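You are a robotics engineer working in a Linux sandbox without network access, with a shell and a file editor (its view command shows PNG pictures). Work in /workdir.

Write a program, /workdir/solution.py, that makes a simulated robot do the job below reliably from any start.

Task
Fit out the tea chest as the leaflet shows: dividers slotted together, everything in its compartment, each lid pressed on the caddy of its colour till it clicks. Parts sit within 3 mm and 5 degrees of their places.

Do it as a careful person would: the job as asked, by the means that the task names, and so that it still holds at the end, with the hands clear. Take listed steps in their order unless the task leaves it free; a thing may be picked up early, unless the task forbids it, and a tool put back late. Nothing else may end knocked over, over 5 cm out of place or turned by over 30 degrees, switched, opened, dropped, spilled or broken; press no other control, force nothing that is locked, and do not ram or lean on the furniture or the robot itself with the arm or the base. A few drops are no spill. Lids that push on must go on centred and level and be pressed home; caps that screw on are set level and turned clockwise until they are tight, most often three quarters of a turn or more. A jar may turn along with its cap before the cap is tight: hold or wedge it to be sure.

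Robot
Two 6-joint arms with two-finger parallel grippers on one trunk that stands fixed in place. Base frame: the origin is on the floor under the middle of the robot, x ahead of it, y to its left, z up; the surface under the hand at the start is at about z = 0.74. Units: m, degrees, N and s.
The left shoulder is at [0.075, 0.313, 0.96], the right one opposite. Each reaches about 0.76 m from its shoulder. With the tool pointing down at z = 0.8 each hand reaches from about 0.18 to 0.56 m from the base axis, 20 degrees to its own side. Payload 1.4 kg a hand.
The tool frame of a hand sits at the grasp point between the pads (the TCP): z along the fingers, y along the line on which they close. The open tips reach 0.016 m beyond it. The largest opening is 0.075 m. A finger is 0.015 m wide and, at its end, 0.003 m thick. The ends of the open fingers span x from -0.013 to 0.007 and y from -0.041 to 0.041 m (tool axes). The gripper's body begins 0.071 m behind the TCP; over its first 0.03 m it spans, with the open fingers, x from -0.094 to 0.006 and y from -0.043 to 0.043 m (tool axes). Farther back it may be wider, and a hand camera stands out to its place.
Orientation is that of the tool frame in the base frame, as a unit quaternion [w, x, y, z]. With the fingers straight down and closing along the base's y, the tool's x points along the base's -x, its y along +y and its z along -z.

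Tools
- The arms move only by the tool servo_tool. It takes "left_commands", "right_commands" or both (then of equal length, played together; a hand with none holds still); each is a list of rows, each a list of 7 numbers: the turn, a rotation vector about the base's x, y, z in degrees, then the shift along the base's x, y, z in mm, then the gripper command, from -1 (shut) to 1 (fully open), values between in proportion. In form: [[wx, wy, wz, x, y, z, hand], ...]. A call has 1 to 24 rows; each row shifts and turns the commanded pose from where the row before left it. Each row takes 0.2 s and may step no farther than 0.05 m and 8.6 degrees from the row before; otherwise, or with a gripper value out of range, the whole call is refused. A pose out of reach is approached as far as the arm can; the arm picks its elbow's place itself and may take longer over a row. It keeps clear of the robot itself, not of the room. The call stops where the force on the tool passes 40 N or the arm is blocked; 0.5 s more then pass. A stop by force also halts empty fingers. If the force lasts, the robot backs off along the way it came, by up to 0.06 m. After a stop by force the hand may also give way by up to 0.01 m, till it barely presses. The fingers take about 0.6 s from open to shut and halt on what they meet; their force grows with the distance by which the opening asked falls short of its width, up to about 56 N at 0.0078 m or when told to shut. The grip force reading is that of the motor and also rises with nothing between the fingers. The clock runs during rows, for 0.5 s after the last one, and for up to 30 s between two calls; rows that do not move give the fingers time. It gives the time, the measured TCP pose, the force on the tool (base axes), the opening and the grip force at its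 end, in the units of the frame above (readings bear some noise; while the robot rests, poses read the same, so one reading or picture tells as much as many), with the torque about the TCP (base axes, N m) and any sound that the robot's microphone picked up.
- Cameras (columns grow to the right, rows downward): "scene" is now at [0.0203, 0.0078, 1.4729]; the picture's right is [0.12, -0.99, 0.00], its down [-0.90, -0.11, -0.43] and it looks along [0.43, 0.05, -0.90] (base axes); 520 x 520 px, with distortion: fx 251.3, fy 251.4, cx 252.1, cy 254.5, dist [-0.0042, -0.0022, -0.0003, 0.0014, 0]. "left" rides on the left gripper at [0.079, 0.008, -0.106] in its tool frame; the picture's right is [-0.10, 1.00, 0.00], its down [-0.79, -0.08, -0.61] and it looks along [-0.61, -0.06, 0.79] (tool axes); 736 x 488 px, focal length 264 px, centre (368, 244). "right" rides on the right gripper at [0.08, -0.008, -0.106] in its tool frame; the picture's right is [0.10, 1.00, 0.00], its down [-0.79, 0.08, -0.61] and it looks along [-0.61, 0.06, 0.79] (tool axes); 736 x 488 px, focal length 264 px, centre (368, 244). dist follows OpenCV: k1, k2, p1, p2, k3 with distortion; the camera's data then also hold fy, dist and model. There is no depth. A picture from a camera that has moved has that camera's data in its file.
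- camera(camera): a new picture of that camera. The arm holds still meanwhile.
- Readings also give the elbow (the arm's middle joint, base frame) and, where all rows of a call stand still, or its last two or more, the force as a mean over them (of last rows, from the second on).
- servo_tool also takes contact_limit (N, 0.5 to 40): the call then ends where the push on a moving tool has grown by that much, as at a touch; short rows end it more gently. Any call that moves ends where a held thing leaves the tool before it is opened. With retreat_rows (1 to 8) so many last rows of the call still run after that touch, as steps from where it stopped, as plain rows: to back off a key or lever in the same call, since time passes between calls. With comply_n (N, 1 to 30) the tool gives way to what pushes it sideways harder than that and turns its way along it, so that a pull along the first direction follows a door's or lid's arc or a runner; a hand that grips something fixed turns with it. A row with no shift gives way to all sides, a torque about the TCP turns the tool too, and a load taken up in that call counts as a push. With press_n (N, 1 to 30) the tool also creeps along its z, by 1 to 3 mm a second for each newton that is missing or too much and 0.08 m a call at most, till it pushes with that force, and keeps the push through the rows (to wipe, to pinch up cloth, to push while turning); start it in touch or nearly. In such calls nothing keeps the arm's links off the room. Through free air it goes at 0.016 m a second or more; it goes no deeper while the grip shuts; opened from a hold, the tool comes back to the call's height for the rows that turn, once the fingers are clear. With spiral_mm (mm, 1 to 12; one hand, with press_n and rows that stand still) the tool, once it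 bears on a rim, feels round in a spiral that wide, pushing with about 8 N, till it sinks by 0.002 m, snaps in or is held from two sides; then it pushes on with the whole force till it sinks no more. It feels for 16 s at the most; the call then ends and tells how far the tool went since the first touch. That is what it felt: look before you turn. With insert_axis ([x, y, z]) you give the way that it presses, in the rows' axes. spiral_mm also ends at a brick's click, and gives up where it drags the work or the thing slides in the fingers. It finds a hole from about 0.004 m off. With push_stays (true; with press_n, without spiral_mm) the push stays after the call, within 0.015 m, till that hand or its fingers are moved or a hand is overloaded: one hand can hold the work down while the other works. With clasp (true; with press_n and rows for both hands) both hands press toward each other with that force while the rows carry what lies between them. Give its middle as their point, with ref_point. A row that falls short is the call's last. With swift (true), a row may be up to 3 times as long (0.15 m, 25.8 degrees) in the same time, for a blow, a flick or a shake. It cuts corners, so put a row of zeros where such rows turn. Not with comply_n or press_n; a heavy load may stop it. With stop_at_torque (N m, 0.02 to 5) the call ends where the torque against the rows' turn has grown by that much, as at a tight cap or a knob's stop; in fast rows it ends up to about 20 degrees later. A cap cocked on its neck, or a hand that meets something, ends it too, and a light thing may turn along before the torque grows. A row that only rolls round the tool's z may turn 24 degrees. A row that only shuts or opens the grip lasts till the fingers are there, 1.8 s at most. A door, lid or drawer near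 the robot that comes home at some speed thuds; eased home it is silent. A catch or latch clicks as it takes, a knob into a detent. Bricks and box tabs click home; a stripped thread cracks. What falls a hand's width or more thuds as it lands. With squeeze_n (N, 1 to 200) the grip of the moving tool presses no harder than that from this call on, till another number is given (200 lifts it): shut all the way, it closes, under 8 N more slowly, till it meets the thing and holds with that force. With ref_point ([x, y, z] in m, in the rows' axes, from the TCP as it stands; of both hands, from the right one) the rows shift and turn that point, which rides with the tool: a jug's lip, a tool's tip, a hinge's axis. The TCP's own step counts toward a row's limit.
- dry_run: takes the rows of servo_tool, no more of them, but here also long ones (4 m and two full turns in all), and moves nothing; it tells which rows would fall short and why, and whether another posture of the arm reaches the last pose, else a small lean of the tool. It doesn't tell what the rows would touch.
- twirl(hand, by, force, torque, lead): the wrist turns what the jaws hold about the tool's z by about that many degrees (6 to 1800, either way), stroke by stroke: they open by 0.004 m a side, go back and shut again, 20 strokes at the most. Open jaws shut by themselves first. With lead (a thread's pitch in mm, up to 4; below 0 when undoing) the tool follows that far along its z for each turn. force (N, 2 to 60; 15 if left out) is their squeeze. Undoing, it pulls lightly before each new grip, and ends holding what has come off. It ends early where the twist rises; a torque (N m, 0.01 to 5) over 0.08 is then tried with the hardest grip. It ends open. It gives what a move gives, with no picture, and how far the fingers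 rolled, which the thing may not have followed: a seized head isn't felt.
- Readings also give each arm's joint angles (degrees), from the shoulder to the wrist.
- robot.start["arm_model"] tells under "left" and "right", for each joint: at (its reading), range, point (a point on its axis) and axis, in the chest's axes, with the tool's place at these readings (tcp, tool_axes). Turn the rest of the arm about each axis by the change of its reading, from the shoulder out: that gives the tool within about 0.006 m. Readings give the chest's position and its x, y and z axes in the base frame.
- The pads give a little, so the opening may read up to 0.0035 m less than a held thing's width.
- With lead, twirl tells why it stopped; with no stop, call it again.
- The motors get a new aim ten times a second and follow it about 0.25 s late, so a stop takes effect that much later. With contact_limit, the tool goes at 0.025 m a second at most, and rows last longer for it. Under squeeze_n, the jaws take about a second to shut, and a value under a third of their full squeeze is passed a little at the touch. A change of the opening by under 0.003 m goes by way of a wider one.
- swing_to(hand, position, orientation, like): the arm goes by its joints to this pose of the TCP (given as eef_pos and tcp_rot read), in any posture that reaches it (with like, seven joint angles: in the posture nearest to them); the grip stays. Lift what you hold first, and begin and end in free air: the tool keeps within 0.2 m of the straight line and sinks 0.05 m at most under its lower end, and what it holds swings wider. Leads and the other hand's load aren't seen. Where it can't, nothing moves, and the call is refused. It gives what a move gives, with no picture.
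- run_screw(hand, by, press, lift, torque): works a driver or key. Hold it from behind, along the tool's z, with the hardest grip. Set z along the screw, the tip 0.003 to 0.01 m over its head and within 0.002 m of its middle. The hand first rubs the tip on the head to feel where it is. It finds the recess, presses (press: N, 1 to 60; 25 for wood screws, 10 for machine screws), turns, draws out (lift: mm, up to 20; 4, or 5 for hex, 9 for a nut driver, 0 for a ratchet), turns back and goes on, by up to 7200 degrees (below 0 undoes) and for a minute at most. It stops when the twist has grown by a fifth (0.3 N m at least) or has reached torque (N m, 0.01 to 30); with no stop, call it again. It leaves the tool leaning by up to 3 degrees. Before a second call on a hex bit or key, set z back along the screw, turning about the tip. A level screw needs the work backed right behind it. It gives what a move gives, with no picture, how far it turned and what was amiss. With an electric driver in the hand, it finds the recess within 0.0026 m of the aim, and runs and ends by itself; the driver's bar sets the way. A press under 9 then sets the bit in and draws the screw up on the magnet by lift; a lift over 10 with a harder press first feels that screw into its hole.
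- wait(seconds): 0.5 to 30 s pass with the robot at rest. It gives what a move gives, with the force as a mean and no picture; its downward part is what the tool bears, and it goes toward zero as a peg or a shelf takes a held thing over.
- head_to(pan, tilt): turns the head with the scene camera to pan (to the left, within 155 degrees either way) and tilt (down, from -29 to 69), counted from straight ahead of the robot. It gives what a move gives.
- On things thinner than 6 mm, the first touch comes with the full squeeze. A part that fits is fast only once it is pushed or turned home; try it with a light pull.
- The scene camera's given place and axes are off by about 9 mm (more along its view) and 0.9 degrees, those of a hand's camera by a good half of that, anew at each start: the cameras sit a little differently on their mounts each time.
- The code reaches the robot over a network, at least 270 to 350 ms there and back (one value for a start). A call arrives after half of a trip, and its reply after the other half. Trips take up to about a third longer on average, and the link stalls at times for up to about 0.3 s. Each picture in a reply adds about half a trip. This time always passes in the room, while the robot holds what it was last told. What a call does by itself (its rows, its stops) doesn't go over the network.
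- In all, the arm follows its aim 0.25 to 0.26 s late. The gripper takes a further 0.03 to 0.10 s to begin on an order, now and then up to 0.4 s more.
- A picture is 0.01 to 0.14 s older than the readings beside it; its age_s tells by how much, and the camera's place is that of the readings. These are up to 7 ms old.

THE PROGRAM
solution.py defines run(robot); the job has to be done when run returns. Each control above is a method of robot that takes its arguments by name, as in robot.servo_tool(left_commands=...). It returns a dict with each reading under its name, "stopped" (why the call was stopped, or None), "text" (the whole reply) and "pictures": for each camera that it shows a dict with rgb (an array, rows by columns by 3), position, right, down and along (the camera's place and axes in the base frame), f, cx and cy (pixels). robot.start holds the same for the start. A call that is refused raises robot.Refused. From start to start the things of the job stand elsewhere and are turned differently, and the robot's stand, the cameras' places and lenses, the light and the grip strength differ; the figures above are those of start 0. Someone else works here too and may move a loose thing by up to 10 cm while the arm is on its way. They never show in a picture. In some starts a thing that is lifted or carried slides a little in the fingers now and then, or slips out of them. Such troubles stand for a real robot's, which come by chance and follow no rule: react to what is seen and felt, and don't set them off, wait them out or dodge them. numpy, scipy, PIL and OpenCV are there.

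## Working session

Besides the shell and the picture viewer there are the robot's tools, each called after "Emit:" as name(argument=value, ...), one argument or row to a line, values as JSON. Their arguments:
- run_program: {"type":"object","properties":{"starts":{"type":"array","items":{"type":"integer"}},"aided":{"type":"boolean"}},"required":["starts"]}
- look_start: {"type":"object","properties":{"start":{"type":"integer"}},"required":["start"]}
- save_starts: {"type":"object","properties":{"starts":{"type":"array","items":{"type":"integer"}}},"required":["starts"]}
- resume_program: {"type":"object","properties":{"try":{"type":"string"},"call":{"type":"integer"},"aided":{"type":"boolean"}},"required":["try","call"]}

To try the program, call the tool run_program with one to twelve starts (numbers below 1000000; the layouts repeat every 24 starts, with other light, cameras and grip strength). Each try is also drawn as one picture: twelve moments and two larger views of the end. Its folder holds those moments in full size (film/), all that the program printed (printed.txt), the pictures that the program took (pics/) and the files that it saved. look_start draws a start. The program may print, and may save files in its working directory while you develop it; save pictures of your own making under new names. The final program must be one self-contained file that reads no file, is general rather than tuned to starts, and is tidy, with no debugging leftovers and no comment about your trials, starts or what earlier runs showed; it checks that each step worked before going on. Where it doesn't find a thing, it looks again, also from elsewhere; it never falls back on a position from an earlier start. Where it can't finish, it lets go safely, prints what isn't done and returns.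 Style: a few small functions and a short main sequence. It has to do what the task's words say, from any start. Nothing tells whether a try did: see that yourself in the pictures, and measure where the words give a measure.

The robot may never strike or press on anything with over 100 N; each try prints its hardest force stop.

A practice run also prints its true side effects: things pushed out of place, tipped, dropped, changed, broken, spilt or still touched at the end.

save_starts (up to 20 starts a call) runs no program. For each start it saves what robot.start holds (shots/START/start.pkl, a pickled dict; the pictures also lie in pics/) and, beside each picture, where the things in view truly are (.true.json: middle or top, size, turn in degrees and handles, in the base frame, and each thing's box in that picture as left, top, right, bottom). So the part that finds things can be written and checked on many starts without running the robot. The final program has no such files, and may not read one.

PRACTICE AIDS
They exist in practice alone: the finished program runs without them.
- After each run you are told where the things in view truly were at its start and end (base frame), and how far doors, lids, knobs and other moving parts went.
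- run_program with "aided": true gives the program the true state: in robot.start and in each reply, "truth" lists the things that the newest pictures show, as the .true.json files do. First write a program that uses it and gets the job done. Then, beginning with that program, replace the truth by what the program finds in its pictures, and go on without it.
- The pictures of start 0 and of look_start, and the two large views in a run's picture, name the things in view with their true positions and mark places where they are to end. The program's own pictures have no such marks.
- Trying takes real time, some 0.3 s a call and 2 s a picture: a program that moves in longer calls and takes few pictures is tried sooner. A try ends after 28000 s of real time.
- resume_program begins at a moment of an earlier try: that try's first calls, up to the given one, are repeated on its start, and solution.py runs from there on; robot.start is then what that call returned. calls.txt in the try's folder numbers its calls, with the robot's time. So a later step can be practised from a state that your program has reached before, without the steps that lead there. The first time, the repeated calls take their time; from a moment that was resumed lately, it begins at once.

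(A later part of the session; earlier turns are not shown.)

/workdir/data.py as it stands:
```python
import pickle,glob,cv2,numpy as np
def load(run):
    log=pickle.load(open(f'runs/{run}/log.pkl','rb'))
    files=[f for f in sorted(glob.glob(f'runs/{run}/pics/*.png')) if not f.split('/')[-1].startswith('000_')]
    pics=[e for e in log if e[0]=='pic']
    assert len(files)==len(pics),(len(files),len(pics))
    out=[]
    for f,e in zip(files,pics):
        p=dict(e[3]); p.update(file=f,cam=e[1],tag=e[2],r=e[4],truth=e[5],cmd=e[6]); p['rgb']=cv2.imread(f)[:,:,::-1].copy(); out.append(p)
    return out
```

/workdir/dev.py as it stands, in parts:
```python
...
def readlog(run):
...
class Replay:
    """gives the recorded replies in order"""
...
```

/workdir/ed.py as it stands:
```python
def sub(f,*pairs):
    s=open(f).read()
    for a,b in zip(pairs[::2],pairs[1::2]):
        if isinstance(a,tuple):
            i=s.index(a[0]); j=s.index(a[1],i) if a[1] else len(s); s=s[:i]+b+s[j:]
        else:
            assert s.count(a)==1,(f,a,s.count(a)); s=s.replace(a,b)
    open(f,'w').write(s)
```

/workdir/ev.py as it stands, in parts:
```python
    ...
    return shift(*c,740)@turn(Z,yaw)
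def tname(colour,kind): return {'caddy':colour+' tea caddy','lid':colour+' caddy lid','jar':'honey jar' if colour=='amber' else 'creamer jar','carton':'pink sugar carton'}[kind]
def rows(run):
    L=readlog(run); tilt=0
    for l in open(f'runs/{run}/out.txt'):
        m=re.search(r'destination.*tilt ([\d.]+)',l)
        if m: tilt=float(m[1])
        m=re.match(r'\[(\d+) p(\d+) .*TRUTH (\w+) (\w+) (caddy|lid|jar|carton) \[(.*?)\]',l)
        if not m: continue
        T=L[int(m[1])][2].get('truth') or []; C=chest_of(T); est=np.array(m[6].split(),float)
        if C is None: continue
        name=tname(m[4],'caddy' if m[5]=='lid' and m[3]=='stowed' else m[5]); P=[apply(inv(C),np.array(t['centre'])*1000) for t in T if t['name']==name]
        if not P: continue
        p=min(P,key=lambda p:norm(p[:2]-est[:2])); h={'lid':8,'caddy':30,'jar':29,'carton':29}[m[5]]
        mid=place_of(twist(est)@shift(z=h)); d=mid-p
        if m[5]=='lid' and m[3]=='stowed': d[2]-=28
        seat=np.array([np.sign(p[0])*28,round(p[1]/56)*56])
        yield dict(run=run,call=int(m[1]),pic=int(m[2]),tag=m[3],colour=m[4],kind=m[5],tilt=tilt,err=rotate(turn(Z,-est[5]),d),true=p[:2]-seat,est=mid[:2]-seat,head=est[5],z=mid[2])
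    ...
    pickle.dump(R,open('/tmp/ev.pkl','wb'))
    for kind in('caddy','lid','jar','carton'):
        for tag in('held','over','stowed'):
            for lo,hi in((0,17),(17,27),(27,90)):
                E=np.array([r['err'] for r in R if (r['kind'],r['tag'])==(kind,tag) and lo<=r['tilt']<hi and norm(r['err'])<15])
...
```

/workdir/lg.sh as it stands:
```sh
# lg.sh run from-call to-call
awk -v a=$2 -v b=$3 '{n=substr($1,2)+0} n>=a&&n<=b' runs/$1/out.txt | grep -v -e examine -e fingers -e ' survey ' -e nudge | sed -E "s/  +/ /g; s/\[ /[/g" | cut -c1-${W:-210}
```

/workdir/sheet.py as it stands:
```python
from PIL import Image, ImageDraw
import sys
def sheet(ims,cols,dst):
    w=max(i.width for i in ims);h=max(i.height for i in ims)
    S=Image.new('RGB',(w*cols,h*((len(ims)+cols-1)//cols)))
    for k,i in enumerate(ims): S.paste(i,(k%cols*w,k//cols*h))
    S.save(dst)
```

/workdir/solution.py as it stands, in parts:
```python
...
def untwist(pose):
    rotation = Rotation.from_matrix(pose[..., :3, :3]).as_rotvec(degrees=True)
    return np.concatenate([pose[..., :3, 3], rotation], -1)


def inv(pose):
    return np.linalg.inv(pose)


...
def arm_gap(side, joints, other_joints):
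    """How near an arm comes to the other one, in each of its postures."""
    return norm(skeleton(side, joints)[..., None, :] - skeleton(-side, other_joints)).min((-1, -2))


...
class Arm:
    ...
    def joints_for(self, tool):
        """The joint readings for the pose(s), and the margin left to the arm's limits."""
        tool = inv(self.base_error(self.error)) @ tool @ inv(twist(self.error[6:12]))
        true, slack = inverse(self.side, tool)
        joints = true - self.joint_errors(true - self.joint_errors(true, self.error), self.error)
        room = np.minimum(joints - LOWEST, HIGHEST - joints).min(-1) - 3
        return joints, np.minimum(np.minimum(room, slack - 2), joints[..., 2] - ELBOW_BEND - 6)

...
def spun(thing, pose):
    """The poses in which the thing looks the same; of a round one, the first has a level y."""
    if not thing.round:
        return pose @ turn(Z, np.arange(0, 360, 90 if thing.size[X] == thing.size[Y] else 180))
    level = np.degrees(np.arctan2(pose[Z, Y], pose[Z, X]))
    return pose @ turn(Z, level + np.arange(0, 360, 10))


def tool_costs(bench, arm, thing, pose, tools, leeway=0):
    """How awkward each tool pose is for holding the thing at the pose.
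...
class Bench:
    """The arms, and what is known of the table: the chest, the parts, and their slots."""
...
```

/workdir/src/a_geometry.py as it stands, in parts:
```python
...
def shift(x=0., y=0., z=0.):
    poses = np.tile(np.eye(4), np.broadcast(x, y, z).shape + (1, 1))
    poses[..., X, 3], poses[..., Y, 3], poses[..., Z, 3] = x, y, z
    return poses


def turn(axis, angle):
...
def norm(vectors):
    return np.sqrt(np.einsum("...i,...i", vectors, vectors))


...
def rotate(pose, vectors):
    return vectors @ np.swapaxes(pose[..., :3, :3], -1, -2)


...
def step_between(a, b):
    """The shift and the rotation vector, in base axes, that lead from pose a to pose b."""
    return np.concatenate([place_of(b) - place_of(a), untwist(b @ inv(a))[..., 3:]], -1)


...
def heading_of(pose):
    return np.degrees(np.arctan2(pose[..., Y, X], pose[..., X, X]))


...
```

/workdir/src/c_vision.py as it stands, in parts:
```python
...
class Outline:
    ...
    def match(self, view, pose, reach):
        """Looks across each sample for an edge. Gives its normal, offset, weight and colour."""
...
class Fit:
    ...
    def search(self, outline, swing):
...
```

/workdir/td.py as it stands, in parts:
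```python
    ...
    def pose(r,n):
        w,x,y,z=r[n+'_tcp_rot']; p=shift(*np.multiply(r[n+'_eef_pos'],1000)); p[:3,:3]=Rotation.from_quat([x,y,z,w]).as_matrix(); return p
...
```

View /workdir/v/a.png

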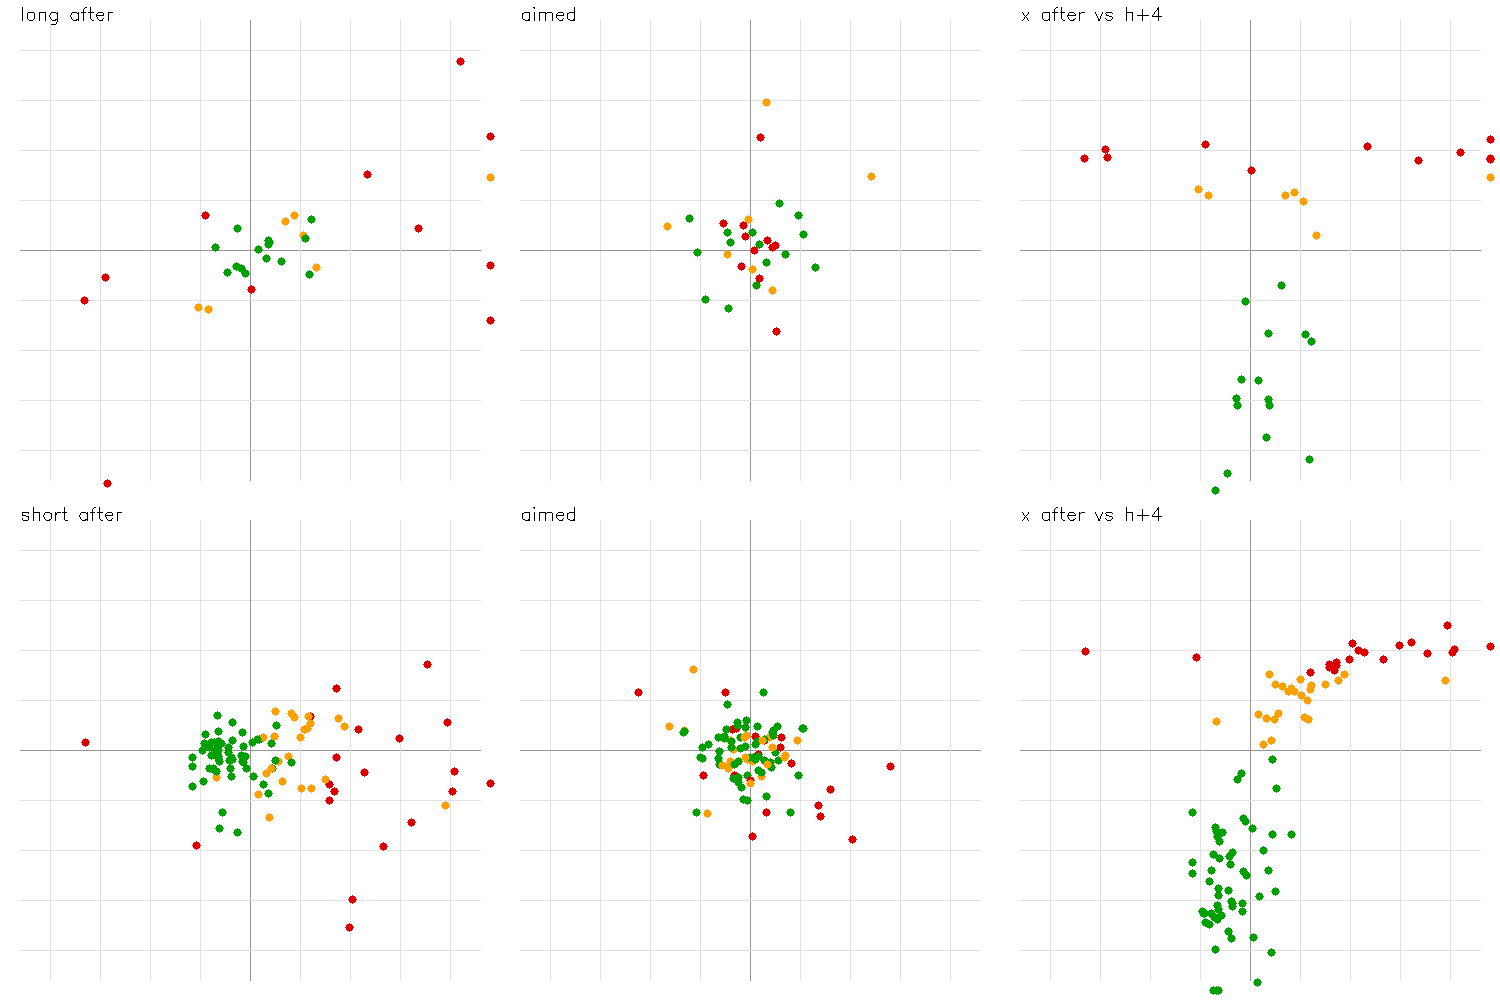

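```bash
cd /workdir && awk '{n=substr($1,2)+0} n>=157&&n<=196' runs/014_start57/out.txt | grep -v -e TRUTH -e chest -e ' load ' | sed -E "s/  +/ /g; s/\[ /[/g" | cut -c1-130;  awk '{n=substr($1,2)+0} n>=72&&n<=79' runs/014_start58/out.txt | grep -e nudge | sed -E "s/  +/ /g; s/\[ /[/g" | cut -c1-130; python3 - <<'EOF'
from dev import *
for run in sorted(glob.glob('runs/014*')):
    N=[]; prev=None
    for l in open(run+'/out.txt'):
        m=re.match(r'\[(\d+) .*nudge \[(.*)\]',l)
        if m:
            k,v=int(m[1]),np.array(m[2].split(),float)
            if prev and prev[0]==k-1: N.append([*prev[1][:3],*v[:3]])
            prev=k,v
    N=np.array(N); print(run,len(N),'rms',np.sqrt((N[:,3:]**2).mean(0)),'mean',N[:,3:].mean(0),'corr',[round(np.corrcoef(N[:,i],N[:,3+i])[0,1],2) for i in range(3)])
EOF
```

```text
[157 p58 t294] nudge [1.97 -0.25 1.2 -0.47 -0.42 -0.15]
[157 p58 t294] aimed [0.51 2.25 42.96 0.43 -0.46 -0.15] -0.30 0 0
[158 p58 t296] lean left 3 miss [3.16 -2.86 6.98 -0.81 -1.24 -0.24] F [10.3 -5.4 2.7] [-0.16, 0.07, -0.03]
[160 p60 t296] side wood long divider [-1.22 0. -0.03 -0. -0.08 0. ] q 0.80 0.74 shown 0.77 [0.38 0.32 0.35 0.1 0.13 0.1 ]
[160 p60 t296] entered [4.21 3.78 35.17 1.08 -0.99 -0.3 ] [-4.97 -0.09]
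[161 p60 t299] move left 2 miss [0.89 -1.66 1.39 -0.21 -0.39 -0.25] F [0.7 -1.2 -0.5]
[163 p62 t299] side wood long divider [1.65 0. -1.75 0. 0.22 0. ] q 0.87 0.78 shown 0.77 [0.38 0.32 0.34 0.1 0.13 0.1 ]
[163 p62 t299] hover [1.92 -0.6 46.13 0.73 -0.5 -0.7 ] [7.2 9.65]
[164 p62 t302] nudge [-3.34 3.35 -3.33 0.73 0.74 -0.05]
[165 p62 t303] nudge [-1.11 2.04 -1.08 0.22 -0.05 -0.14]
[166 p62 t304] nudge [-0.72 0.95 0.18 0.13 -0.29 -0.11]
[167 p62 t305] nudge [-1.23 -1.14 4. -0.21 -0.61 -0.16]
[168 p62 t306] nudge [2.3 -0.71 7.49 -0.46 -0.98 0.04]
[169 p62 t307] nudge [-4.64 2.18 -4.26 0.49 0.83 -0.05]
[169 p62 t307] aimed [-2.35 -5.23 37.39 -0.84 0.46 -0.05] -0.30 1.50 -1.50
[170 p62 t309] lean left 2 miss [-3.3 3.89 7.95 0.56 0.6 0.13] F [-1.8 -0.1 4.2] [0.0, 0.05, -0.11]
[172 p64 t309] side wood long divider [0.14 -0. 0.67 -0. 0.49 0. ] q 0.81 0.76 shown 0.77 [0.38 0.32 0.34 0.1 0.13 0.1 ]
[172 p64 t309] entered [-2.88 -4.74 36.38 -0.79 0.45 -0.75] [-0.21 -2.42]
[173 p64 t312] move left 2 miss [-3.03 3.25 -4.26 0.76 1.03 -0.05] F [-4.9 3. 0. ]
[175 p66 t312] side wood long divider [-1.23 0. -0.16 -0. 0.3 0. ] q 0.79 0.77 shown 0.77 [0.38 0.32 0.34 0.1 0.13 0.1 ]
[175 p66 t312] hover [-3.78 -6.48 38.48 -0.99 0.58 0.63] [2.22 -0.65]
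[176 p66 t314] nudge [-1.98 2.47 -0.94 0.22 0.22 0.29]
[177 p66 t315] nudge [-0.13 1.46 1.55 -0.11 -0.26 0.17]
[178 p66 t317] nudge [-2.87 1.6 -2.03 0.22 0.37 0.11]
[179 p66 t318] nudge [-2.76 1.9 -2.23 0.22 0.36 -0.21]
[180 p66 t319] nudge [-0.24 -0.31 2.47 -0.44 -0.59 -0.12]
[181 p66 t320] nudge [-1.49 1.08 1.91 0.14 -0.04 -0.02]
[181 p66 t320] aimed [-1.16 -1.48 43.6 0.04 0.14 -0.02] 0.30 -1.50 1.50
[182 p66 t322] lean left 3 miss [-2.87 1.49 0.53 -0.02 0.13 -0.02] F [-14. 8.7 0.9] [0.15, -0.09, 0.06]
[184 p68 t322] side wood long divider [1.6 -0. -0.59 -0. 0.79 -0. ] q 0.80 0.71 shown 0.73 [0.42 0.32 0.34 0.1 0.13 0.1 ]
[184 p68 t322] entered [-2.48 -1.99 29.6 -0.22 3.25 0.84] [-0.07 -16.13]
[185 p68 t326] move left 2 miss [-2.91 1.88 -4.92 0.32 0.48 0.02] F [-12.9 7.4 -1.8]
[187 p70 t326] side wood long divider [-1.22 0. -0. -0. -0.08 0. ] q 0.82 0.77 shown 0.77 [0.38 0.32 0.34 0.1 0.13 0.1 ]
[187 p70 t326] hover [-0.62 -2.4 38.9 -0.38 0.36 0.08] [2.09 0.32]
[188 p70 t328] nudge [2.9 -2.47 6.29 -0.5 -0.74 0.09]
[189 p70 t329] nudge [-0.63 -0.02 -2.78 0.16 0.21 0.13]
[190 p70 t330] nudge [-1.8 1.31 -3.51 0.33 0.33 -0.46]
[191 p70 t331] nudge [3.57 -1.98 5.65 -0.76 -0.82 -0.14]
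[192 p70 t333] nudge [-0.43 -1.22 -1.51 0.1 0.44 -0.13]
[193 p70 t334] nudge [-1.91 1.68 -4.59 0.35 0.86 0.14]
[193 p70 t334] aimed [-1.89 -2.49 37.09 -0.87 0.33 0.14] 0.30 1.50 1.50
[194 p70 t336] lean left 2 miss [-1.13 0.7 1.09 -0.08 -0.2 -0.06] F [0. -0.2 0.1] [-0.02, 0.07, -0.03]
[196 p72 t336] side wood long divider [0.79 -0. -0.48 -0. 0.21 -0. ] q 0.84 0.70 shown 0.73 [0.39 0.32 0.34 0.1 0.13 0.1 ]
[196 p72 t336] entered [-0.58 0.33 29.13 0.04 -0.15 0.01] [-8.93 -8.21]
[73 p30 t190] nudge [-0.31 -2.65 -3.99 0.56 -0.07 0.05]
[74 p30 t191] nudge [-1.38 0.17 -3.95 0.32 0.16 -0. ]
[75 p30 t192] nudge [-0.49 0.55 -0.66 0.23 0.26 0.06]
[76 p30 t193] nudge [-0.3 0.86 -0.71 0.15 -0.01 -0.05]
[77 p30 t194] nudge [-1.78 1.36 -2.43 0.24 0.24 -0.02]
[78 p30 t195] nudge [2.64 -0.07 5.15 -0.35 -0.45 0.13]
runs/014_start30 163 rms [0.81 0.86 2.2 ] mean [ 0.    0.   -0.76] corr [np.float64(0.22), np.float64(0.0), np.float64(0.38)]
runs/014_start31 349 rms [1.09 0.96 2.33] mean [-0.1   0.09 -0.76] corr [np.float64(0.12), np.float64(0.16), np.float64(0.24)]
runs/014_start47 164 rms [0.82 0.79 1.86] mean [-0.06  0.07 -0.47] corr [np.float64(0.41), np.float64(0.13), np.float64(0.57)]
runs/014_start50 190 rms [0.9  0.78 2.23] mean [-0.1   0.04 -0.94] corr [np.float64(0.19), np.float64(0.18), np.float64(0.41)]
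runs/014_start52 161 rms [0.94 0.78 2.17] mean [-0.09  0.04 -0.48] corr [np.float64(0.05), np.float64(0.12), np.float64(0.34)]
runs/014_start56 153 rms [0.82 0.73 1.99] mean [-0.01  0.09 -0.2 ] corr [np.float64(0.14), np.float64(0.06), np.float64(0.56)]
runs/014_start57 274 rms [1.24 0.88 2.46] mean [-0.06  0.15 -0.29] corr [np.float64(-0.15), np.float64(0.15), np.float64(0.27)]
runs/014_start58 6 rms [1.44 0.73 2.88] mean [-0.23  0.56 -0.57] corr [np.float64(-0.78), np.float64(0.21), np.float64(0.09)]
runs/014_start63 187 rms [0.85 0.73 2.01] mean [-0.11  0.05 -0.11] corr [np.float64(0.15), np.float64(0.06), np.float64(0.53)]
runs/014_start67 251 rms [0.98 0.77 2.48] mean [-0.07  0.02 -0.4 ] corr [np.float64(0.21), np.float64(0.09), np.float64(0.39)]
```

```bash
cd /workdir && cat rp.py; grep -h -e "\] down" runs/013*/out.txt | awk '{print}' | sed -E "s/  +/ /g; s/\[ /[/g" | awk -F'[' '{split($4,a," "); if (a[1]>2 || a[2]>2) print}' | head -20
```

```text
# rp.py run stop : replays a run with its own solution.py, and saves every SHOWn fit to /tmp/rp_<run>.pkl
import sys,pickle,dev,types
from dev import Replay,End,np
run,stop=sys.argv[1],int(sys.argv[2])
src=open(f'runs/{run}/solution.py').read().split('import pickle, time, traceback')[0]
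m=types.ModuleType('m'); exec(src,m.__dict__); R=Replay(run,stop); out=[]; B=[]
m.LOG=lambda *a:0; m.TRUTH=lambda *a:0
m.MODE=lambda slots:slots[5:] if run[4:] in('start0','start1') else slots
_init=m.Fit.__init__
def init(s,view,edges_of,start,pivot,spread,solids=()): s.args=dict(start=start,pivot=pivot,spread=spread,solids=solids); _init(s,view,edges_of,start,pivot,spread,solids)
m.Fit.__init__=init
_b=m.Bench.__init__
def binit(s,r): _b(s,r); B.append(s)
m.Bench.__init__=binit
def SHOW(view,fit,text):
    b=B[0]; a=view.arm
    out.append(dict(call=R.i,pic=sum(e[0]=='camera' for e in R.log[:R.i+1]),text=text,file=[e[2]['file'] for e in R.log[:R.i+1] if e[0]=='camera' and e[1]['camera']==a.name][-1],arm=a.name,pose=view.pose,white=view.white,tool=a.tool,opening=a.opening,fit=fit.pose,q=fit.quality,chest=b.chest.pose,
      load=a.load and (a.load[0].kind,a.load[0].colour,a.load[1]),stowed=[(p.kind,p.colour,p.pose) for p in b.parts if p.stowed],**fit.args))
m.SHOW=SHOW
try: m.run(R)
except End: pass
except Exception as e: print('exc',e)
pickle.dump(out,open(f'/tmp/rp_{run}.pkl','wb')); print(run,len(out))
[202 p81 t383] down [0.06 -0.08 1.1 0.11 -1.19 -0.1 ] [-0.09 2.3 ]
[238 p93 t431] down [1.76 -0.25 1.14 0.08 -1.42 0.04] [-0.29 2.56]
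[241 p95 t434] down [0.23 -0.2 2.23 0.56 -0.68 -0.16] [1.54 2.91]
[244 p97 t437] down [-4.84 -1.33 2.01 -0.31 0.39 -0.38] [2.4 1.62]
[247 p99 t441] down [-4.59 -1.09 3.4 -0.16 -0.77 -0.58] [2.63 4.18]
[250 p101 t444] down [-5.38 -1. 3.27 0.35 2.21 -0.49] [5.49 1.06]
[250 p99 t438] down [-1.15 -0.31 1.33 -0.52 -1.13 -0.28] [0.19 2.46]
```

```bash
cd /workdir && cat > rq.py <<'EOF'
# rq.py run stop : replays a run up to a call, and pickles the bench (without the robot) to /tmp/b_<run>_<stop>.pkl
import sys,pickle,dev,types
from dev import Replay,End,np
def replay(run,stop):
    src=open(f'runs/{run}/solution.py').read().split('import pickle, time, traceback')[0]
    m=types.ModuleType('m'); exec(src,m.__dict__); R=Replay(run,stop); B=[]
    m.LOG=m.TRUTH=m.SHOW=lambda *a:0; m.MODE=lambda s:s
    _b=m.Bench.__init__
    def binit(s,r): _b(s,r); B.append(s)
    m.Bench.__init__=binit
    try: m.run(R)
    except End: pass
    return m,B[0]
EOF
cat > /tmp/q.py <<'EOF'
from rq import *
m,b=replay('014_start58',97); a=b.arms[0]; th,hold=a.load
print(m.untwist(hold), m.untwist(m.inv(hold)), m.untwist(b.chest.pose), b.bounds)
tools=m.spun(th,b.chest.pose@b.slots[0].place)@m.inv(hold); j,mg=a.joints_for(tools); print(j,mg,m.arm_gap(1,j,m.PARKED), m.untwist(tools))
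print(m.tool_costs(b,a,th,b.chest.pose@b.slots[0].place,tools))
EOF
timeout 500 python3 /tmp/q.py
```

```text
Setback: the wood long divider does not go down.
[   3.     -0.65   39.28    0.04 -170.07   -1.65] [ -3.82  -0.11  39.21  -0.04 170.07   1.65] [533.93  36.71 738.26   0.28  -0.05  -0.21] [[ 283.64 -569.53  740.  ]
 [1007.64  630.47 1740.  ]]
[[ 28.09  82.33  13.7   91.41  97.79 116.74]
 [ 30.55  82.18  13.68  79.96  81.95 -60.71]] [-17.86  -8.59] [486.8 496.1] [[ 533.99   32.67  785.45 -122.21  122.6    12.04]
 [ 533.79   40.3   785.49  121.92  121.51   -9.06]]
[inf inf]
```

```bash
cd /workdir && grep -n "SETBACK\|DONE\|FAILED\|bounds\|\] search" runs/014_start50/out.txt | sed -n '1,60p' | cut -c1-150; grep -A1 bounds runs/014_start50/out.txt
```

```text
131:[56 p25 t124] bounds [[-234. -606.    0.]
204:[95 p42 t208] SETBACK the wood long divider does not go down
244:[118 p50 t245] DONE wood long divider at y = 0 mm 2 0.00
288:[143 p60 t291] DONE wood short divider at y = -84 mm 1 0.00
332:[168 p70 t334] DONE wood short divider at y = -28 mm 1 0.00
403:[207 p86 t390] DONE wood short divider at y = 28 mm 1 0.00
447:[232 p96 t430] DONE wood short divider at y = 84 mm 1 0.00
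502:[274 p104 t508] DONE green caddy at y = 112 mm 2 1.48
769:[418 p143 t777] search yellow caddy None
770:[418 p143 t777] SETBACK the yellow caddy is not to be seen
856:[444 p155 t840] search yellow caddy [ 333.39 -555.9   749.61   21.03    4.17  -17.52]
876:[458 p159 t894] SETBACK something holds the right hand up
889:[466 p161 t905] SETBACK something holds the right hand up
902:[474 p163 t915] SETBACK something holds the right hand up
915:[482 p165 t926] SETBACK something holds the right hand up
928:[490 p167 t936] SETBACK something holds the right hand up
929:[490 p167 t936] FAILED yellow caddy at y = 56 mm 9 False
980:[525 p173 t995] DONE red caddy at y = 0 mm 1 1.44
1012:[545 p179 t1026] DONE blue caddy at y = -56 mm 1 0.99
1061:[581 p187 t1087] DONE purple caddy at y = -112 mm 2 1.57
1165:[643 p201 t1186] DONE green closed caddy at y = 112 mm 3 0.78
1166:[643 p201 t1186] FAILED yellow lid at y = 56 mm 0 False
1344:[749 p223 t1341] DONE red closed caddy at y = 0 mm 5 1.47
1383:[772 p227 t1384] SETBACK the right arm did not get where it was sent
1500:[846 p243 t1482] DONE blue closed caddy at y = -56 mm 5 0.62
1549:[875 p249 t1526] DONE purple closed caddy at y = -112 mm 1 0.65
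1605:[918 p257 t1601] DONE pink carton at y = 0 mm 2 0.96
1674:[945 p269 t1660] search amber jar None
1675:[945 p269 t1660] SETBACK the amber jar is not to be seen
1743:[971 p281 t1742] search amber jar None
1744:[971 p281 t1742] SETBACK the amber jar is not to be seen
1793:[1008 p289 t1838] DONE amber jar at y = -112 mm 4 0.71
1895:[1076 p305 t1955] DONE white jar at y = -56 mm 4 1.15
1928:[1098 p311 t1994] DONE white jar at y = 56 mm 1 0.89
1980:[1126 p323 t2061] search amber jar None
1981:[1126 p323 t2061] SETBACK the amber jar is not to be seen
2035:[1152 p335 t2131] search amber jar None
2036:[1152 p335 t2131] SETBACK the amber jar is not to be seen
2088:[1178 p347 t2213] search amber jar None
2089:[1178 p347 t2213] SETBACK the amber jar is not to be seen
2141:[1204 p359 t2286] search amber jar None
2142:[1204 p359 t2286] SETBACK the amber jar is not to be seen
2195:[1230 p371 t2360] search amber jar None
2196:[1230 p371 t2360] SETBACK the amber jar is not to be seen
2239:[1256 p383 t2433] search amber jar None
2240:[1256 p383 t2433] SETBACK the amber jar is not to be seen
2298:[1282 p395 t2507] search amber jar None
2299:[1282 p395 t2507] SETBACK the amber jar is not to be seen
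2353:[1308 p407 t2589] search amber jar None
2354:[1308 p407 t2589] SETBACK the amber jar is not to be seen
2406:[1334 p419 t2661] search amber jar None
2407:[1334 p419 t2661] SETBACK the amber jar is not to be seen
2458:[1360 p431 t2730] search amber jar None
2459:[1360 p431 t2730] SETBACK the amber jar is not to be seen
2460:[1360 p431 t2730] FAILED amber jar at y = 112 mm 9 False
2530:[1370 p435 t2772] DONE wood long divider at y = 0 mm 0 0.00
2531:[1370 p435 t2772] DONE wood short divider at y = -84 mm 0 0.00
2532:[1370 p435 t2772] DONE wood short divider at y = -28 mm 0 0.00
2533:[1370 p435 t2772] DONE wood short divider at y = 28 mm 0 0.00
2534:[1370 p435 t2772] DONE wood short divider at y = 84 mm 0 0.00
[56 p25 t124] bounds [[-234. -606.    0.]
 [ 486.  598. 1000.]] missing ['amber jar']
```

```bash
cd /workdir && W=150 sh lg.sh 014_start50 274 470 | grep -v -e TRUTH -e ' move ' -e ' chest ' | head -90
```

```text
[274 p104 t508] standing green caddy [28.97 110.92 8.25 0.05 0.06 -39.42] q 0.93 0.66 shown 0.68
[274 p104 t508] DONE green caddy at y = 112 mm 2 1.48
[274 p104 t508] PLAN yellow caddy at y = 56 mm left 6.63
[276 p105 t514] sight yellow caddy [-4.52 -14.07 -14.36 -11.19 14.61 -3.71] q 0.55 0.37 shown 1.00 [0.4 0.36 0.43 0.22 0.2 2.11]
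[276 p105 t514] take yellow caddy left 6.18 tilt 30.65 30.00 at [505.21 348.16 731.98 -0.28 -0.69 -13.38]
[278 p106 t518] sight yellow caddy [1.34 2.97 1.29 0.65 -0.05 0.47] q 0.54 0.40 shown 1.00 [0.39 0.33 0.37 0.22 0.19 3.09]
[281 p106 t523] gripped yellow caddy 40.60 [0.49 -0.01 -0.35 0.34 0.36 0.31]
[281 p106 t523] destination True [531.43 -57.86 747.2 -0.11 -0.06 -42.64] tilt 29.74 margin 22.82
[283 p107 t528] load yellow caddy [-1.26 -0.58 -1.42 0.44 -0.11 -0.24] q 0.53 0.55 shown 0.96 [0.34 0.33 0.38 0.34 0.23 0.54]
[285 p108 t531] load yellow caddy [0.96 -0.25 -1.17 0.06 0.44 -0.01] q 0.51 0.64 shown 0.84 [0.35 0.33 0.39 0.34 0.23 0.54]
[292 p108 t539] lean left 4 miss [1.36 -1.21 7.22 -0.34 -0.04 0.07] F [0.3 -0.2 -0.9] [0.0, 0.03, -0.05]
[294 p109 t541] load yellow caddy [2.57 0.44 -3.22 -0.27 1.04 0.16] q 0.53 0.65 shown 0.56 [0.45 0.35 0.54 0.39 0.27 0.55]
[298 p109 t546] release [0.37 -0.49 3.43 -0.04 -0.08 -0.04]
[301 p110 t550] standing yellow caddy [26.56 54.74 7.88 0.01 -0.01 -43.16] q 0.25 0.32 shown 0.65
[313 p114 t579] standing green caddy [29.06 112.59 7.91 0.02 0.02 -40.3 ] q 0.88 0.53 shown 0.65
[313 p114 t579] standing yellow caddy [24.49 58.22 7.88 -0. -0.01 -43.38] q 0.53 0.11 shown 0.39
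[313 p114 t579] standing green caddy [29.03 112.64 7.98 0.01 0.01 -39.41] q 0.87 0.54 shown 0.61
[313 p114 t579] standing yellow caddy [23.16 57.74 7.82 0. -0.01 -43.47] q 0.51 0.38 shown 0.41
[313 p114 t579] standing green caddy [28.29 109.66 7.92 -0.01 -0. -39.48] q 0.56 0.39 shown 0.45
[313 p114 t579] standing yellow caddy [24.45 53.24 7.85 0. 0. -43.51] q 0.37 0.53 shown 0.51
[313 p114 t579] standing green caddy [28.97 110.92 8. 0. 0. -39.42] q 0.00 0.00 shown 0.00
[313 p114 t579] standing yellow caddy [25.65 56.81 8. -0. -0. -43.42] q 0.31 0.03 shown 0.08
[313 p114 t579] PLAN yellow caddy at y = 56 mm right 8.33
[315 p115 t586] standing yellow caddy [26.58 53.54 7.91 -0.01 0.01 -43.62] q 0.30 0.56 shown 0.59
[315 p115 t586] take yellow caddy right 8.31 tilt 20.11 20.00 at [525.52 -54.78 747.26 0.08 -0.08 -42.27]
[317 p116 t588] standing yellow caddy [23.94 55.64 7.97 -0.01 0.01 30.47] q 0.26 0.57 shown 0.59
[321 p116 t594] gripped yellow caddy 40.30 [1.69 -0.26 -0.77 -0.3 -0.13 -0.33]
[321 p116 t594] destination True [525.66 -54.64 747.67 -0.13 -0.07 31.95] tilt 19.98 margin 40.87
[323 p117 t596] load yellow caddy [-2.97 0.43 6.14 -0.29 1.47 0.11] q 0.47 0.78 shown 0.53 [0.49 0.34 0.59 0.43 0.35 0.59]
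[328 p117 t602] release [-0.45 0.05 1.97 -0.06 0.01 -0.01]
[331 p118 t605] standing yellow caddy [26.37 52.23 7.86 -0. 0.01 31.17] q 0.24 0.50 shown 0.57
[342 p122 t633] standing green caddy [29. 112.61 7.92 0.03 0.01 -41.8 ] q 0.93 0.54 shown 0.65
[342 p122 t633] standing yellow caddy [26.1 55.01 7.93 0.01 -0. 30.53] q 0.44 0.08 shown 0.47
[342 p122 t633] standing green caddy [29. 112.55 7.91 0.04 0.03 -38.66] q 0.92 0.50 shown 0.64
[342 p122 t633] standing yellow caddy [25.93 55.6 7.86 0. 0. 30.84] q 0.41 0.08 shown 0.43
[342 p122 t633] standing green caddy [29.54 110.97 7.97 -0.01 0. -40.27] q 0.47 0.42 shown 0.30
[342 p122 t633] standing yellow caddy [26.59 49.89 7.81 0.01 -0.01 30.46] q 0.47 0.54 shown 0.32
[342 p122 t633] standing green caddy [28.7 111.52 7.9 -0.02 -0. -39.73] q 0.61 0.38 shown 0.46
[342 p122 t633] standing yellow caddy [25.19 51.71 7.85 0.01 -0. 30.82] q 0.36 0.51 shown 0.50
[342 p122 t633] PLAN yellow caddy at y = 56 mm right 9.02
[344 p123 t641] standing yellow caddy [25.99 49.4 7.98 0. 0.01 30.68] q 0.28 0.44 shown 0.71
[344 p123 t641] take yellow caddy right 9.01 tilt 20.14 20.00 at [530.25 -62.21 746.95 -0.22 -0.02 31.45]
[346 p124 t643] standing yellow caddy [26.06 49.4 7.95 -0.01 0. -19.03] q 0.23 0.45 shown 0.63
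[352 p124 t652] gripped yellow caddy 40.30 [0.69 0.79 1.77 0.36 -0.4 -0.21]
[352 p124 t652] destination True [530.81 -63.78 747.29 -0.19 -0.11 -18.11] tilt 20.41 margin 29.37
[354 p125 t653] load yellow caddy [-2.16 0.37 7.39 0.63 0.44 -0.22] q 0.64 0.75 shown 0.58 [0.44 0.33 0.54 0.35 0.33 0.58]
[360 p125 t660] release [0.28 0.59 5.04 0.1 -0.23 0.06]
[363 p126 t663] standing yellow caddy [25.38 59.34 7.9 0. -0.01 -18.83] q 0.29 0.53 shown 0.59
[374 p130 t692] standing green caddy [29.22 112.47 7.95 0.03 0.02 -38.84] q 0.90 0.54 shown 0.63
[374 p130 t692] standing yellow caddy [22.45 62.21 7.76 -0.01 -0.01 -19.52] q 0.58 0.28 shown 0.40
[374 p130 t692] standing green caddy [29.04 112.55 8.02 0.01 0.02 -36.2 ] q 0.91 0.61 shown 0.62
[374 p130 t692] standing yellow caddy [22.68 60.62 7.74 0.01 -0. -18.21] q 0.41 0.42 shown 0.41
[374 p130 t692] standing green caddy [28.41 112.44 7.9 -0.03 -0. -44.92] q 0.55 0.51 shown 0.46
[374 p130 t692] standing yellow caddy [25.01 55.09 7.93 0. -0.01 -19.24] q 0.43 0.66 shown 0.32
[374 p130 t692] standing green caddy [28.72 112.04 7.86 -0.03 -0.01 -46.53] q 0.51 0.48 shown 0.44
[374 p130 t692] standing yellow caddy [22.88 56.34 7.87 -0.01 -0. -20.48] q 0.23 0.53 shown 0.53
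[374 p130 t692] PLAN yellow caddy at y = 56 mm right 9.04
[376 p131 t699] standing yellow caddy [22.25 60.52 7.98 0. 0.02 -19.52] q 0.30 0.50 shown 0.66
[376 p131 t699] take yellow caddy right 9.03 tilt 20.18 20.00 at [526.22 -53.89 747.3 0.18 -0.22 -18.44]
[378 p132 t701] standing yellow caddy [21.64 58.58 8.08 -0.03 0. 77.66] q 0.29 0.57 shown 0.63
[384 p132 t709] gripped yellow caddy 39.80 [0.66 -0.07 2.31 -0.09 -0.18 -0.28]
[384 p132 t709] destination True [527.1 -54.7 747.93 -0.61 -0.86 79.15] tilt 20.21 margin 28.45
[386 p133 t710] load yellow caddy [-2.47 -0.67 5.93 0.31 0.52 -0.11] q 0.40 0.69 shown 0.55 [0.6 0.37 0.77 0.4 0.39 0.59]
[392 p133 t717] release [-0.11 0.89 3.03 0.24 -0.08 0.02]
[395 p134 t720] standing yellow caddy [24.94 52.45 7.93 0.01 -0. 78.52] q 0.27 0.49 shown 0.61
[406 p138 t749] standing green caddy [29.37 112.59 7.98 0.02 0.02 -39.42] q 0.90 0.52 shown 0.63
[406 p138 t749] standing yellow caddy [23.52 54.82 7.88 0. -0.01 76.34] q 0.45 0.17 shown 0.44
[406 p138 t749] standing green caddy [29.43 112.63 8.02 0.01 0.02 -38.37] q 0.80 0.34 shown 0.60
[406 p138 t749] standing yellow caddy [21.04 54.33 7.88 -0.02 -0. 78.15] q 0.44 0.28 shown 0.60
[406 p138 t749] standing green caddy [28.47 112.64 7.9 -0.02 -0. -38.54] q 0.57 0.58 shown 0.48
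[406 p138 t749] standing yellow caddy [21.75 53.03 7.89 0.01 -0.01 78.13] q 0.34 0.67 shown 0.50
[406 p138 t749] standing green caddy [28.37 111.51 7.97 -0. -0. -39.06] q 0.57 0.37 shown 0.41
[406 p138 t749] standing yellow caddy [23.81 52.65 7.89 0.01 -0.01 78.31] q 0.34 0.51 shown 0.43
[418 p143 t777] search yellow caddy None
[418 p143 t777] SETBACK the yellow caddy is not to be seen
[444 p155 t840] search yellow caddy [333.39 -555.9 749.61 21.03 4.17 -17.52]
[444 p155 t840] PLAN yellow caddy at y = 56 mm right 6.95
[446 p156 t873] sight yellow caddy [1.88 -2.22 -6.37 -3.32 -2.14 -1.58] q 0.84 0.56 shown 0.72 [0.42 0.4 0.64 0.41 1.42 3.59]
[446 p156 t873] take yellow caddy right 6.86 tilt 12.94 20.00 at [335.27 -558.12 743.23 18.13 1.27 -18.76]
[448 p157 t875] sight yellow caddy [1.37 1.34 0.77 -0.02 0.24 -0.39] q 0.73 0.51 shown 0.74 [0.37 0.38 0.57 1.04 0.86 3.75]
[450 p157 t880] gripped yellow caddy 44.40 [-0.83 0.73 -0.54 -0.07 -0.01 0.05]
[450 p157 t880] destination True [531.47 -57.69 747.8 -0.05 -0.16 -77.35] tilt 19.91 margin 17.79
[453 p158 t888] load yellow caddy [-2.22 -0.43 -1.36 0.36 -5.18 0.15] q 0.69 0.46 shown 0.74 [0.37 0.33 0.44 0.41 0.23 0.58]
[455 p159 t890] load yellow caddy [-0.92 -0.22 0.72 -0.17 -3.13 -0.08] q 0.85 0.82 shown 1.00 [0.39 0.34 0.48 0.58 0.32 0.6 ]
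[458 p159 t894] SETBACK something holds the right hand up
[459 p159 t896] destination True [532.95 -55.31 747.64 0.08 0.11 -77.35] tilt 28.49 margin 16.64
[461 p160 t899] load yellow caddy [0.04 -0.25 0.02 -0.12 0.01 -0.05] q 0.92 0.82 shown 1.00 [0.39 0.34 0.46 0.59 0.33 0.6 ]
[463 p161 t901] load yellow caddy [1.48 -0.29 -0.72 -0.12 5.21 -0.05] q 0.60 0.48 shown 0.74 [0.37 0.33 0.42 0.39 0.23 0.56]
[466 p161 t905] SETBACK something holds the right hand up
[467 p161 t907] destination True [532.11 -53.66 747.75 0.03 0.04 -86.22] tilt 23.20 margin 14.13
```

```bash
cd /workdir && grep examine runs/014_start50/out.txt | grep "^\[56 " | grep -e yellow -e amber | sed -E "s/  +/ /g; s/\[ /[/g" | cut -c1-150; for k in caddy "closed caddy" jar lid carton divider; do echo $k $(grep -h "gripped [a-z]* \(long \|short \)\?$k" runs/01[34]*/out.txt | sed -E 's/.*(caddy|jar|lid|carton|divider) ([-0-9.]+).*/\2/' | sort -n | uniq -c | awk '{printf "%s:%s ",$2,$1}'); done
```

```text
[56 p25 t124] examine yellow caddy False [327.86 -585.66 780. ] 0.61 [335.59 -568.54 775.77 20.63 -7.05 41.96]
[56 p25 t124] examine yellow caddy False [704.37 331.31 780. ] 0.34 [706.65 334.68 762.3 0.22 -0.44 28.36]
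[56 p25 t124] examine yellow caddy False [498.55 358.44 780. ] 0.70 [502.06 356.4 774.76 12.58 -13.91 -9.66]
[56 p25 t124] examine yellow lid False [528.67 -466.29 753.6 ] 0.72 [524.06 -482.72 753.37 -2.66 -0.12 -20.18]
[56 p25 t124] examine amber jar False [684.29 320.46 778.8 ] 0.80 [701.65 333.51 765.58 -0.1 0.35 4.53]
[56 p25 t124] examine amber jar False [428.27 -102.76 778.8 ] 0 
[56 p25 t124] examine amber jar False [428.27 -135.32 778.8 ] 0 
[56 p25 t124] examine amber jar False [347.94 -563.96 778.8 ] 0.30 [330.88 -581.05 763.36 -0.09 0.52 46.49]
[56 p25 t124] examine amber jar False [548.75 -70.21 778.8 ] 0 
[56 p25 t124] examine amber jar False [513.61 -471.72 778.8 ] 0 
[56 p25 t124] examine amber jar False [433.29 157.68 778.8 ] 0 
[56 p25 t124] examine amber jar False [533.69 -43.08 778.8 ] 0 
[56 p25 t124] examine amber jar True [428.27 -102.76 778.8 ] 0 
[56 p25 t124] examine amber jar True [428.27 -135.32 778.8 ] 0 
[56 p25 t124] examine amber jar True [347.94 -563.96 778.8 ] 0 
[56 p25 t124] examine amber jar True [548.75 -70.21 778.8 ] 0 
[56 p25 t124] examine amber jar True [513.61 -471.72 778.8 ] 0 
[56 p25 t124] examine amber jar True [433.29 157.68 778.8 ] 0 
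[56 p25 t124] examine amber jar True [533.69 -43.08 778.8 ] 0 
caddy 39.80:1 40.30:2 40.60:1 41.20:1 41.30:2 43.70:1 43.80:3 43.90:6 44.00:7 44.10:9 44.20:18 44.30:15 44.40:24 44.50:16 44.60:13 44.70:18 44.80:5 44.90:1
closed caddy 46.80:1 46.90:1 47.00:2 47.10:2 47.20:3 47.30:8 47.40:7 47.50:9 47.60:8 47.70:5 47.80:13 47.90:7 48.00:1 48.10:2
jar 39.10:1 39.30:2 39.40:1 39.50:3 39.70:5 39.80:8 39.90:7 40.00:20 40.10:17 40.20:20 40.30:22 40.40:31 40.50:33 40.60:22 40.70:17 40.80:11 40.90:5 41.00:3
lid 0.30:1 44.40:1 45.60:1 45.70:1 46.70:1 46.80:6 46.90:9 47.00:12 47.10:20 47.20:19 47.30:18 47.40:11 47.50:24 47.60:26 47.70:36 47.80:21 47.90:13 48.00:9 48.10:1 48.20:2 48.80:1
carton 46.10:3 46.20:8 46.30:12 46.40:12 46.50:1 46.60:1
divider 0.00:1 2.70:1 2.80:6 2.90:15 3.00:18 3.10:21 3.20:12 3.30:7 3.40:3 3.50:1
```

```bash
cd /workdir && python3 - <<'EOF'
from ed import sub
sub('ev.py', "(caddy|lid|jar|carton) \\[", "(closed caddy|caddy|lid|jar|carton) \\[",
 "{'caddy':colour+' tea caddy',", "{'caddy':colour+' tea caddy','closed caddy':colour+' tea caddy',",
 "'caddy':30,", "'caddy':30,'closed caddy':30,", "for kind in('caddy','lid',", "for kind in('caddy','closed caddy','lid',", "('held','over','stowed')", "('held','over','stowed','review')",
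 "((0,17),(17,27),(27,90))", "((0,27),(27,90))")
EOF
timeout 500 python3 ev.py 014; for r in runs/014*; do echo $r $(grep "DONE\|FAILED" $r/out.txt | head -20 | awk '{printf "%s ",$(NF-1)}') '|' $(grep -c "DONE wood long" $r/out.txt) $(tail -1 $r/out.txt); done
```

```text
caddy held 0 107 mean [-0.   -0.16  0.19] sd [0.99 0.45 0.87] | true off rms 25.4
caddy held 27 49 mean [ 0.05 -0.13  0.06] sd [1.06 0.38 0.9 ] | true off rms 36.5
caddy stowed 0 66 mean [0.31 0.01 0.01] sd [0.44 0.38 0.13] | true off rms 46.5
caddy stowed 27 22 mean [ 0.44 -0.03 -0.02] sd [0.37 0.42 0.17] | true off rms 52.1
caddy review 0 6 mean [-0.61 -0.08 -0.01] sd [0.22 0.34 0.04] | true off rms 75.1
closed caddy held 0 95 mean [ 0.59  0.1  -0.45] sd [0.82 0.61 0.88] | true off rms 3.4
closed caddy held 27 19 mean [ 0.46  0.1  -0.2 ] sd [1.04 0.46 0.78] | true off rms 2.8
closed caddy stowed 0 208 mean [ 0.1   0.   -0.06] sd [0.57 0.5  0.14] | true off rms 3.1
closed caddy stowed 27 45 mean [ 0.58  0.09 -0.13] sd [0.56 0.43 0.15] | true off rms 2.9
closed caddy review 0 75 mean [-0.05 -0.07 -0.03] sd [0.38 0.43 0.04] | true off rms 1.8
closed caddy review 27 29 mean [-0.02 -0.01 -0.02] sd [0.22 0.42 0.03] | true off rms 1.8
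lid held 0 8 mean [ 1.33  0.55 -0.38] sd [1.38 0.47 1.67] | true off rms 5.3
lid held 27 8 mean [ 1.16  0.31 -0.13] sd [0.85 0.3  0.7 ] | true off rms 3.5
lid over 0 4 mean [ 1.63  1.33 -0.4 ] sd [2.14 0.72 2.26] | true off rms 3.8
lid over 27 4 mean [1.58 0.53 0.55] sd [0.57 0.36 0.95] | true off rms 1.8
jar held 0 115 mean [ 0.55 -0.1  -0.25] sd [0.88 0.56 0.95] | true off rms 3.2
jar held 27 43 mean [0.74 0.   0.1 ] sd [1.07 0.64 0.86] | true off rms 4.5
jar stowed 0 129 mean [ 0.17  0.02 -0.  ] sd [0.62 0.49 0.14] | true off rms 3.7
jar stowed 27 59 mean [ 0.15 -0.02  0.05] sd [0.66 0.58 0.16] | true off rms 3.9
jar review 0 63 mean [ 0.1  -0.02 -0.02] sd [0.39 0.42 0.06] | true off rms 1.6
jar review 27 23 mean [ 0.2  -0.07 -0.03] sd [0.44 0.36 0.06] | true off rms 1.6
carton held 0 28 mean [ 0.03  0.01 -0.91] sd [0.45 0.43 0.37] | true off rms 3.6
carton stowed 0 12 mean [-0.33 -0.09 -0.38] sd [0.29 0.42 0.07] | true off rms 1.7
carton review 0 16 mean [-0.11 -0.11 -0.01] sd [0.28 0.45 0.04] | true off rms 1.5
carton review 27 6 mean [-0.31  0.2  -0.01] sd [0.39 0.29 0.02] | true off rms 1.0
runs/014_start30 1 1 1 1 1 4 1 1 1 1 1 1 1 1 1 4 2 3 4 2 | 3 [923 p245 t1726] real 2978.65 cpu 143.71
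runs/014_start31 1 1 1 1 2 1 1 5 1 1 3 3 2 3 3 2 2 9 9 3 | 3 [1501 p366 t2439] real 4531.95 cpu 224.35
runs/014_start47 1 1 1 1 1 1 1 1 1 1 1 3 1 4 1 2 3 2 1 2 | 2 [865 p232 t1452] real 2685.56 cpu 128.63
runs/014_start50 2 1 1 1 1 2 9 1 1 2 3 0 5 5 1 2 4 4 1 9 | 3 [1719 p565 t3626] real 6298.83 cpu 709.89
runs/014_start52 1 1 1 1 1 2 1 1 4 1 9 1 3 1 1 2 3 3 3 2 | 3 [1030 p300 t1895] real 3314.32 cpu 196.04
runs/014_start56 2 1 1 1 1 2 2 1 2 1 2 3 1 1 2 2 1 2 1 1 | 1 [818 p228 t1382] real 2547.19 cpu 112.46
runs/014_start57 2 1 1 1 1 2 2 1 1 1 2 7 1 1 5 2 1 3 3 3 | 2 [1146 p302 t1920] real 3453.01 cpu 166.19
runs/014_start58 9 0 0 0 0 0 0 0 0 0 0 0 0 0 0 0 0 0 0 0 | 0 [202 p81 t538] real 836.43 cpu 149.85
runs/014_start63 1 1 3 1 1 1 1 1 1 2 2 2 3 1 1 3 2 2 8 3 | 2 [1061 p296 t1892] real 3434.69 cpu 194.62
runs/014_start67 1 1 1 1 1 2 4 2 1 1 3 3 9 2 1 4 2 4 6 3 | 3 [1297 p345 t2115] real 3980.62 cpu 199.45
```

```bash
cd /workdir && cat > tk.py <<'EOF'
from dev import *
R=[]
vec=lambda l:np.array(re.findall(r'\[([-\d\. ]+)\]',l.split(']',1)[1])[0].split(),float)
def tool(r,h):
    w,x,y,z=r[h+'_tcp_rot']; P=shift(*np.multiply(r[h+'_eef_pos'],1000)); P[:3,:3]=Rotation.from_quat([x,y,z,w]).as_matrix(); return P
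for run in sorted(glob.glob(f'runs/{sys.argv[1]}*')):
    L=readlog(run[5:]); rel=None; fresh=False
    for l in open(run+'/out.txt'):
        if not re.match(r'\[\d+ p',l): continue
        k=int(l[1:].split()[0])
        if '] destination' in l: tilt=float(l.split('tilt')[1].split()[0]); fresh=False
        if '   lean' in l: fresh=True
        if ']   load' in l: load=vec(l)
        if '] release' in l and 'None' not in l: rel=(k,vec(l))
        m=re.search(r'standing (\w+) ([a-z ]+) \[',l)
        if m and rel:
            v=vec(l); seat=np.array([np.sign(v[0])*28,round(v[1]/56)*56]); off=rotate(turn(Z,-v[5]),np.r_[v[:2]-seat,0])[:2]
            h='left' if 'left_commands' in L[rel[0]+1][1] else 'right'; a,b,c=(tool(L[rel[0]+i][2],h) for i in (0,1,2))
            hd=turn(Z,-heading_of(a@turn(Y,180)))
            R.append(dict(run=run[5:],call=k,kind=m[2],colour=m[1],rel=rel[1],off=off,tilt=tilt,fresh=fresh,load=load,opened=rotate(hd,step_between(a,b)[:3]),risen=rotate(hd,step_between(b,c)[:3]),head=v[5],arm=h,q=float(l.split(' q ')[1].split()[0]),opening=L[rel[0]+1][2][h+'_grip_width']*1000)); rel=None
pickle.dump(R,open('/tmp/tk.pkl','wb'))
for kind in('caddy','closed caddy','jar','carton'):
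  for fresh in(True,False):
    S=[r for r in R if r['kind']==kind and r['fresh']==fresh and r['q']>.45]
    if len(S)<2: continue
    g=lambda k:np.array([r[k] for r in S])
    print(kind,fresh,len(S),'rel',g('rel').mean(0),g('rel').std(0),'\n    off',g('off').mean(0),g('off').std(0),'ok %.2f'%np.mean(norm(g('off'))<2),'opened',g('opened').mean(0),g('opened').std(0),'risen',g('risen').mean(0),g('risen').std(0), g('opening').mean())
EOF
python3 tk.py 014
```

```text
Traceback (most recent call last):
  File "/workdir/tk.py", line 18, in <module>
    h='left' if 'left_commands' in L[rel[0]+1][1] else 'right'; a,b,c=(tool(L[rel[0]+i][2],h) for i in (0,1,2))
                                                                ^^^^^
  File "/workdir/tk.py", line 18, in <genexpr>
    h='left' if 'left_commands' in L[rel[0]+1][1] else 'right'; a,b,c=(tool(L[rel[0]+i][2],h) for i in (0,1,2))
                                                                       ~~~~^^^^^^^^^^^^^^^^^^
  File "/workdir/tk.py", line 5, in tool
    w,x,y,z=r[h+'_tcp_rot']; P=shift(*np.multiply(r[h+'_eef_pos'],1000)); P[:3,:3]=Rotation.from_quat([x,y,z,w]).as_matrix(); return P
            ~^^^^^^^^^^^^^^
KeyError: 'right_tcp_rot'
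```

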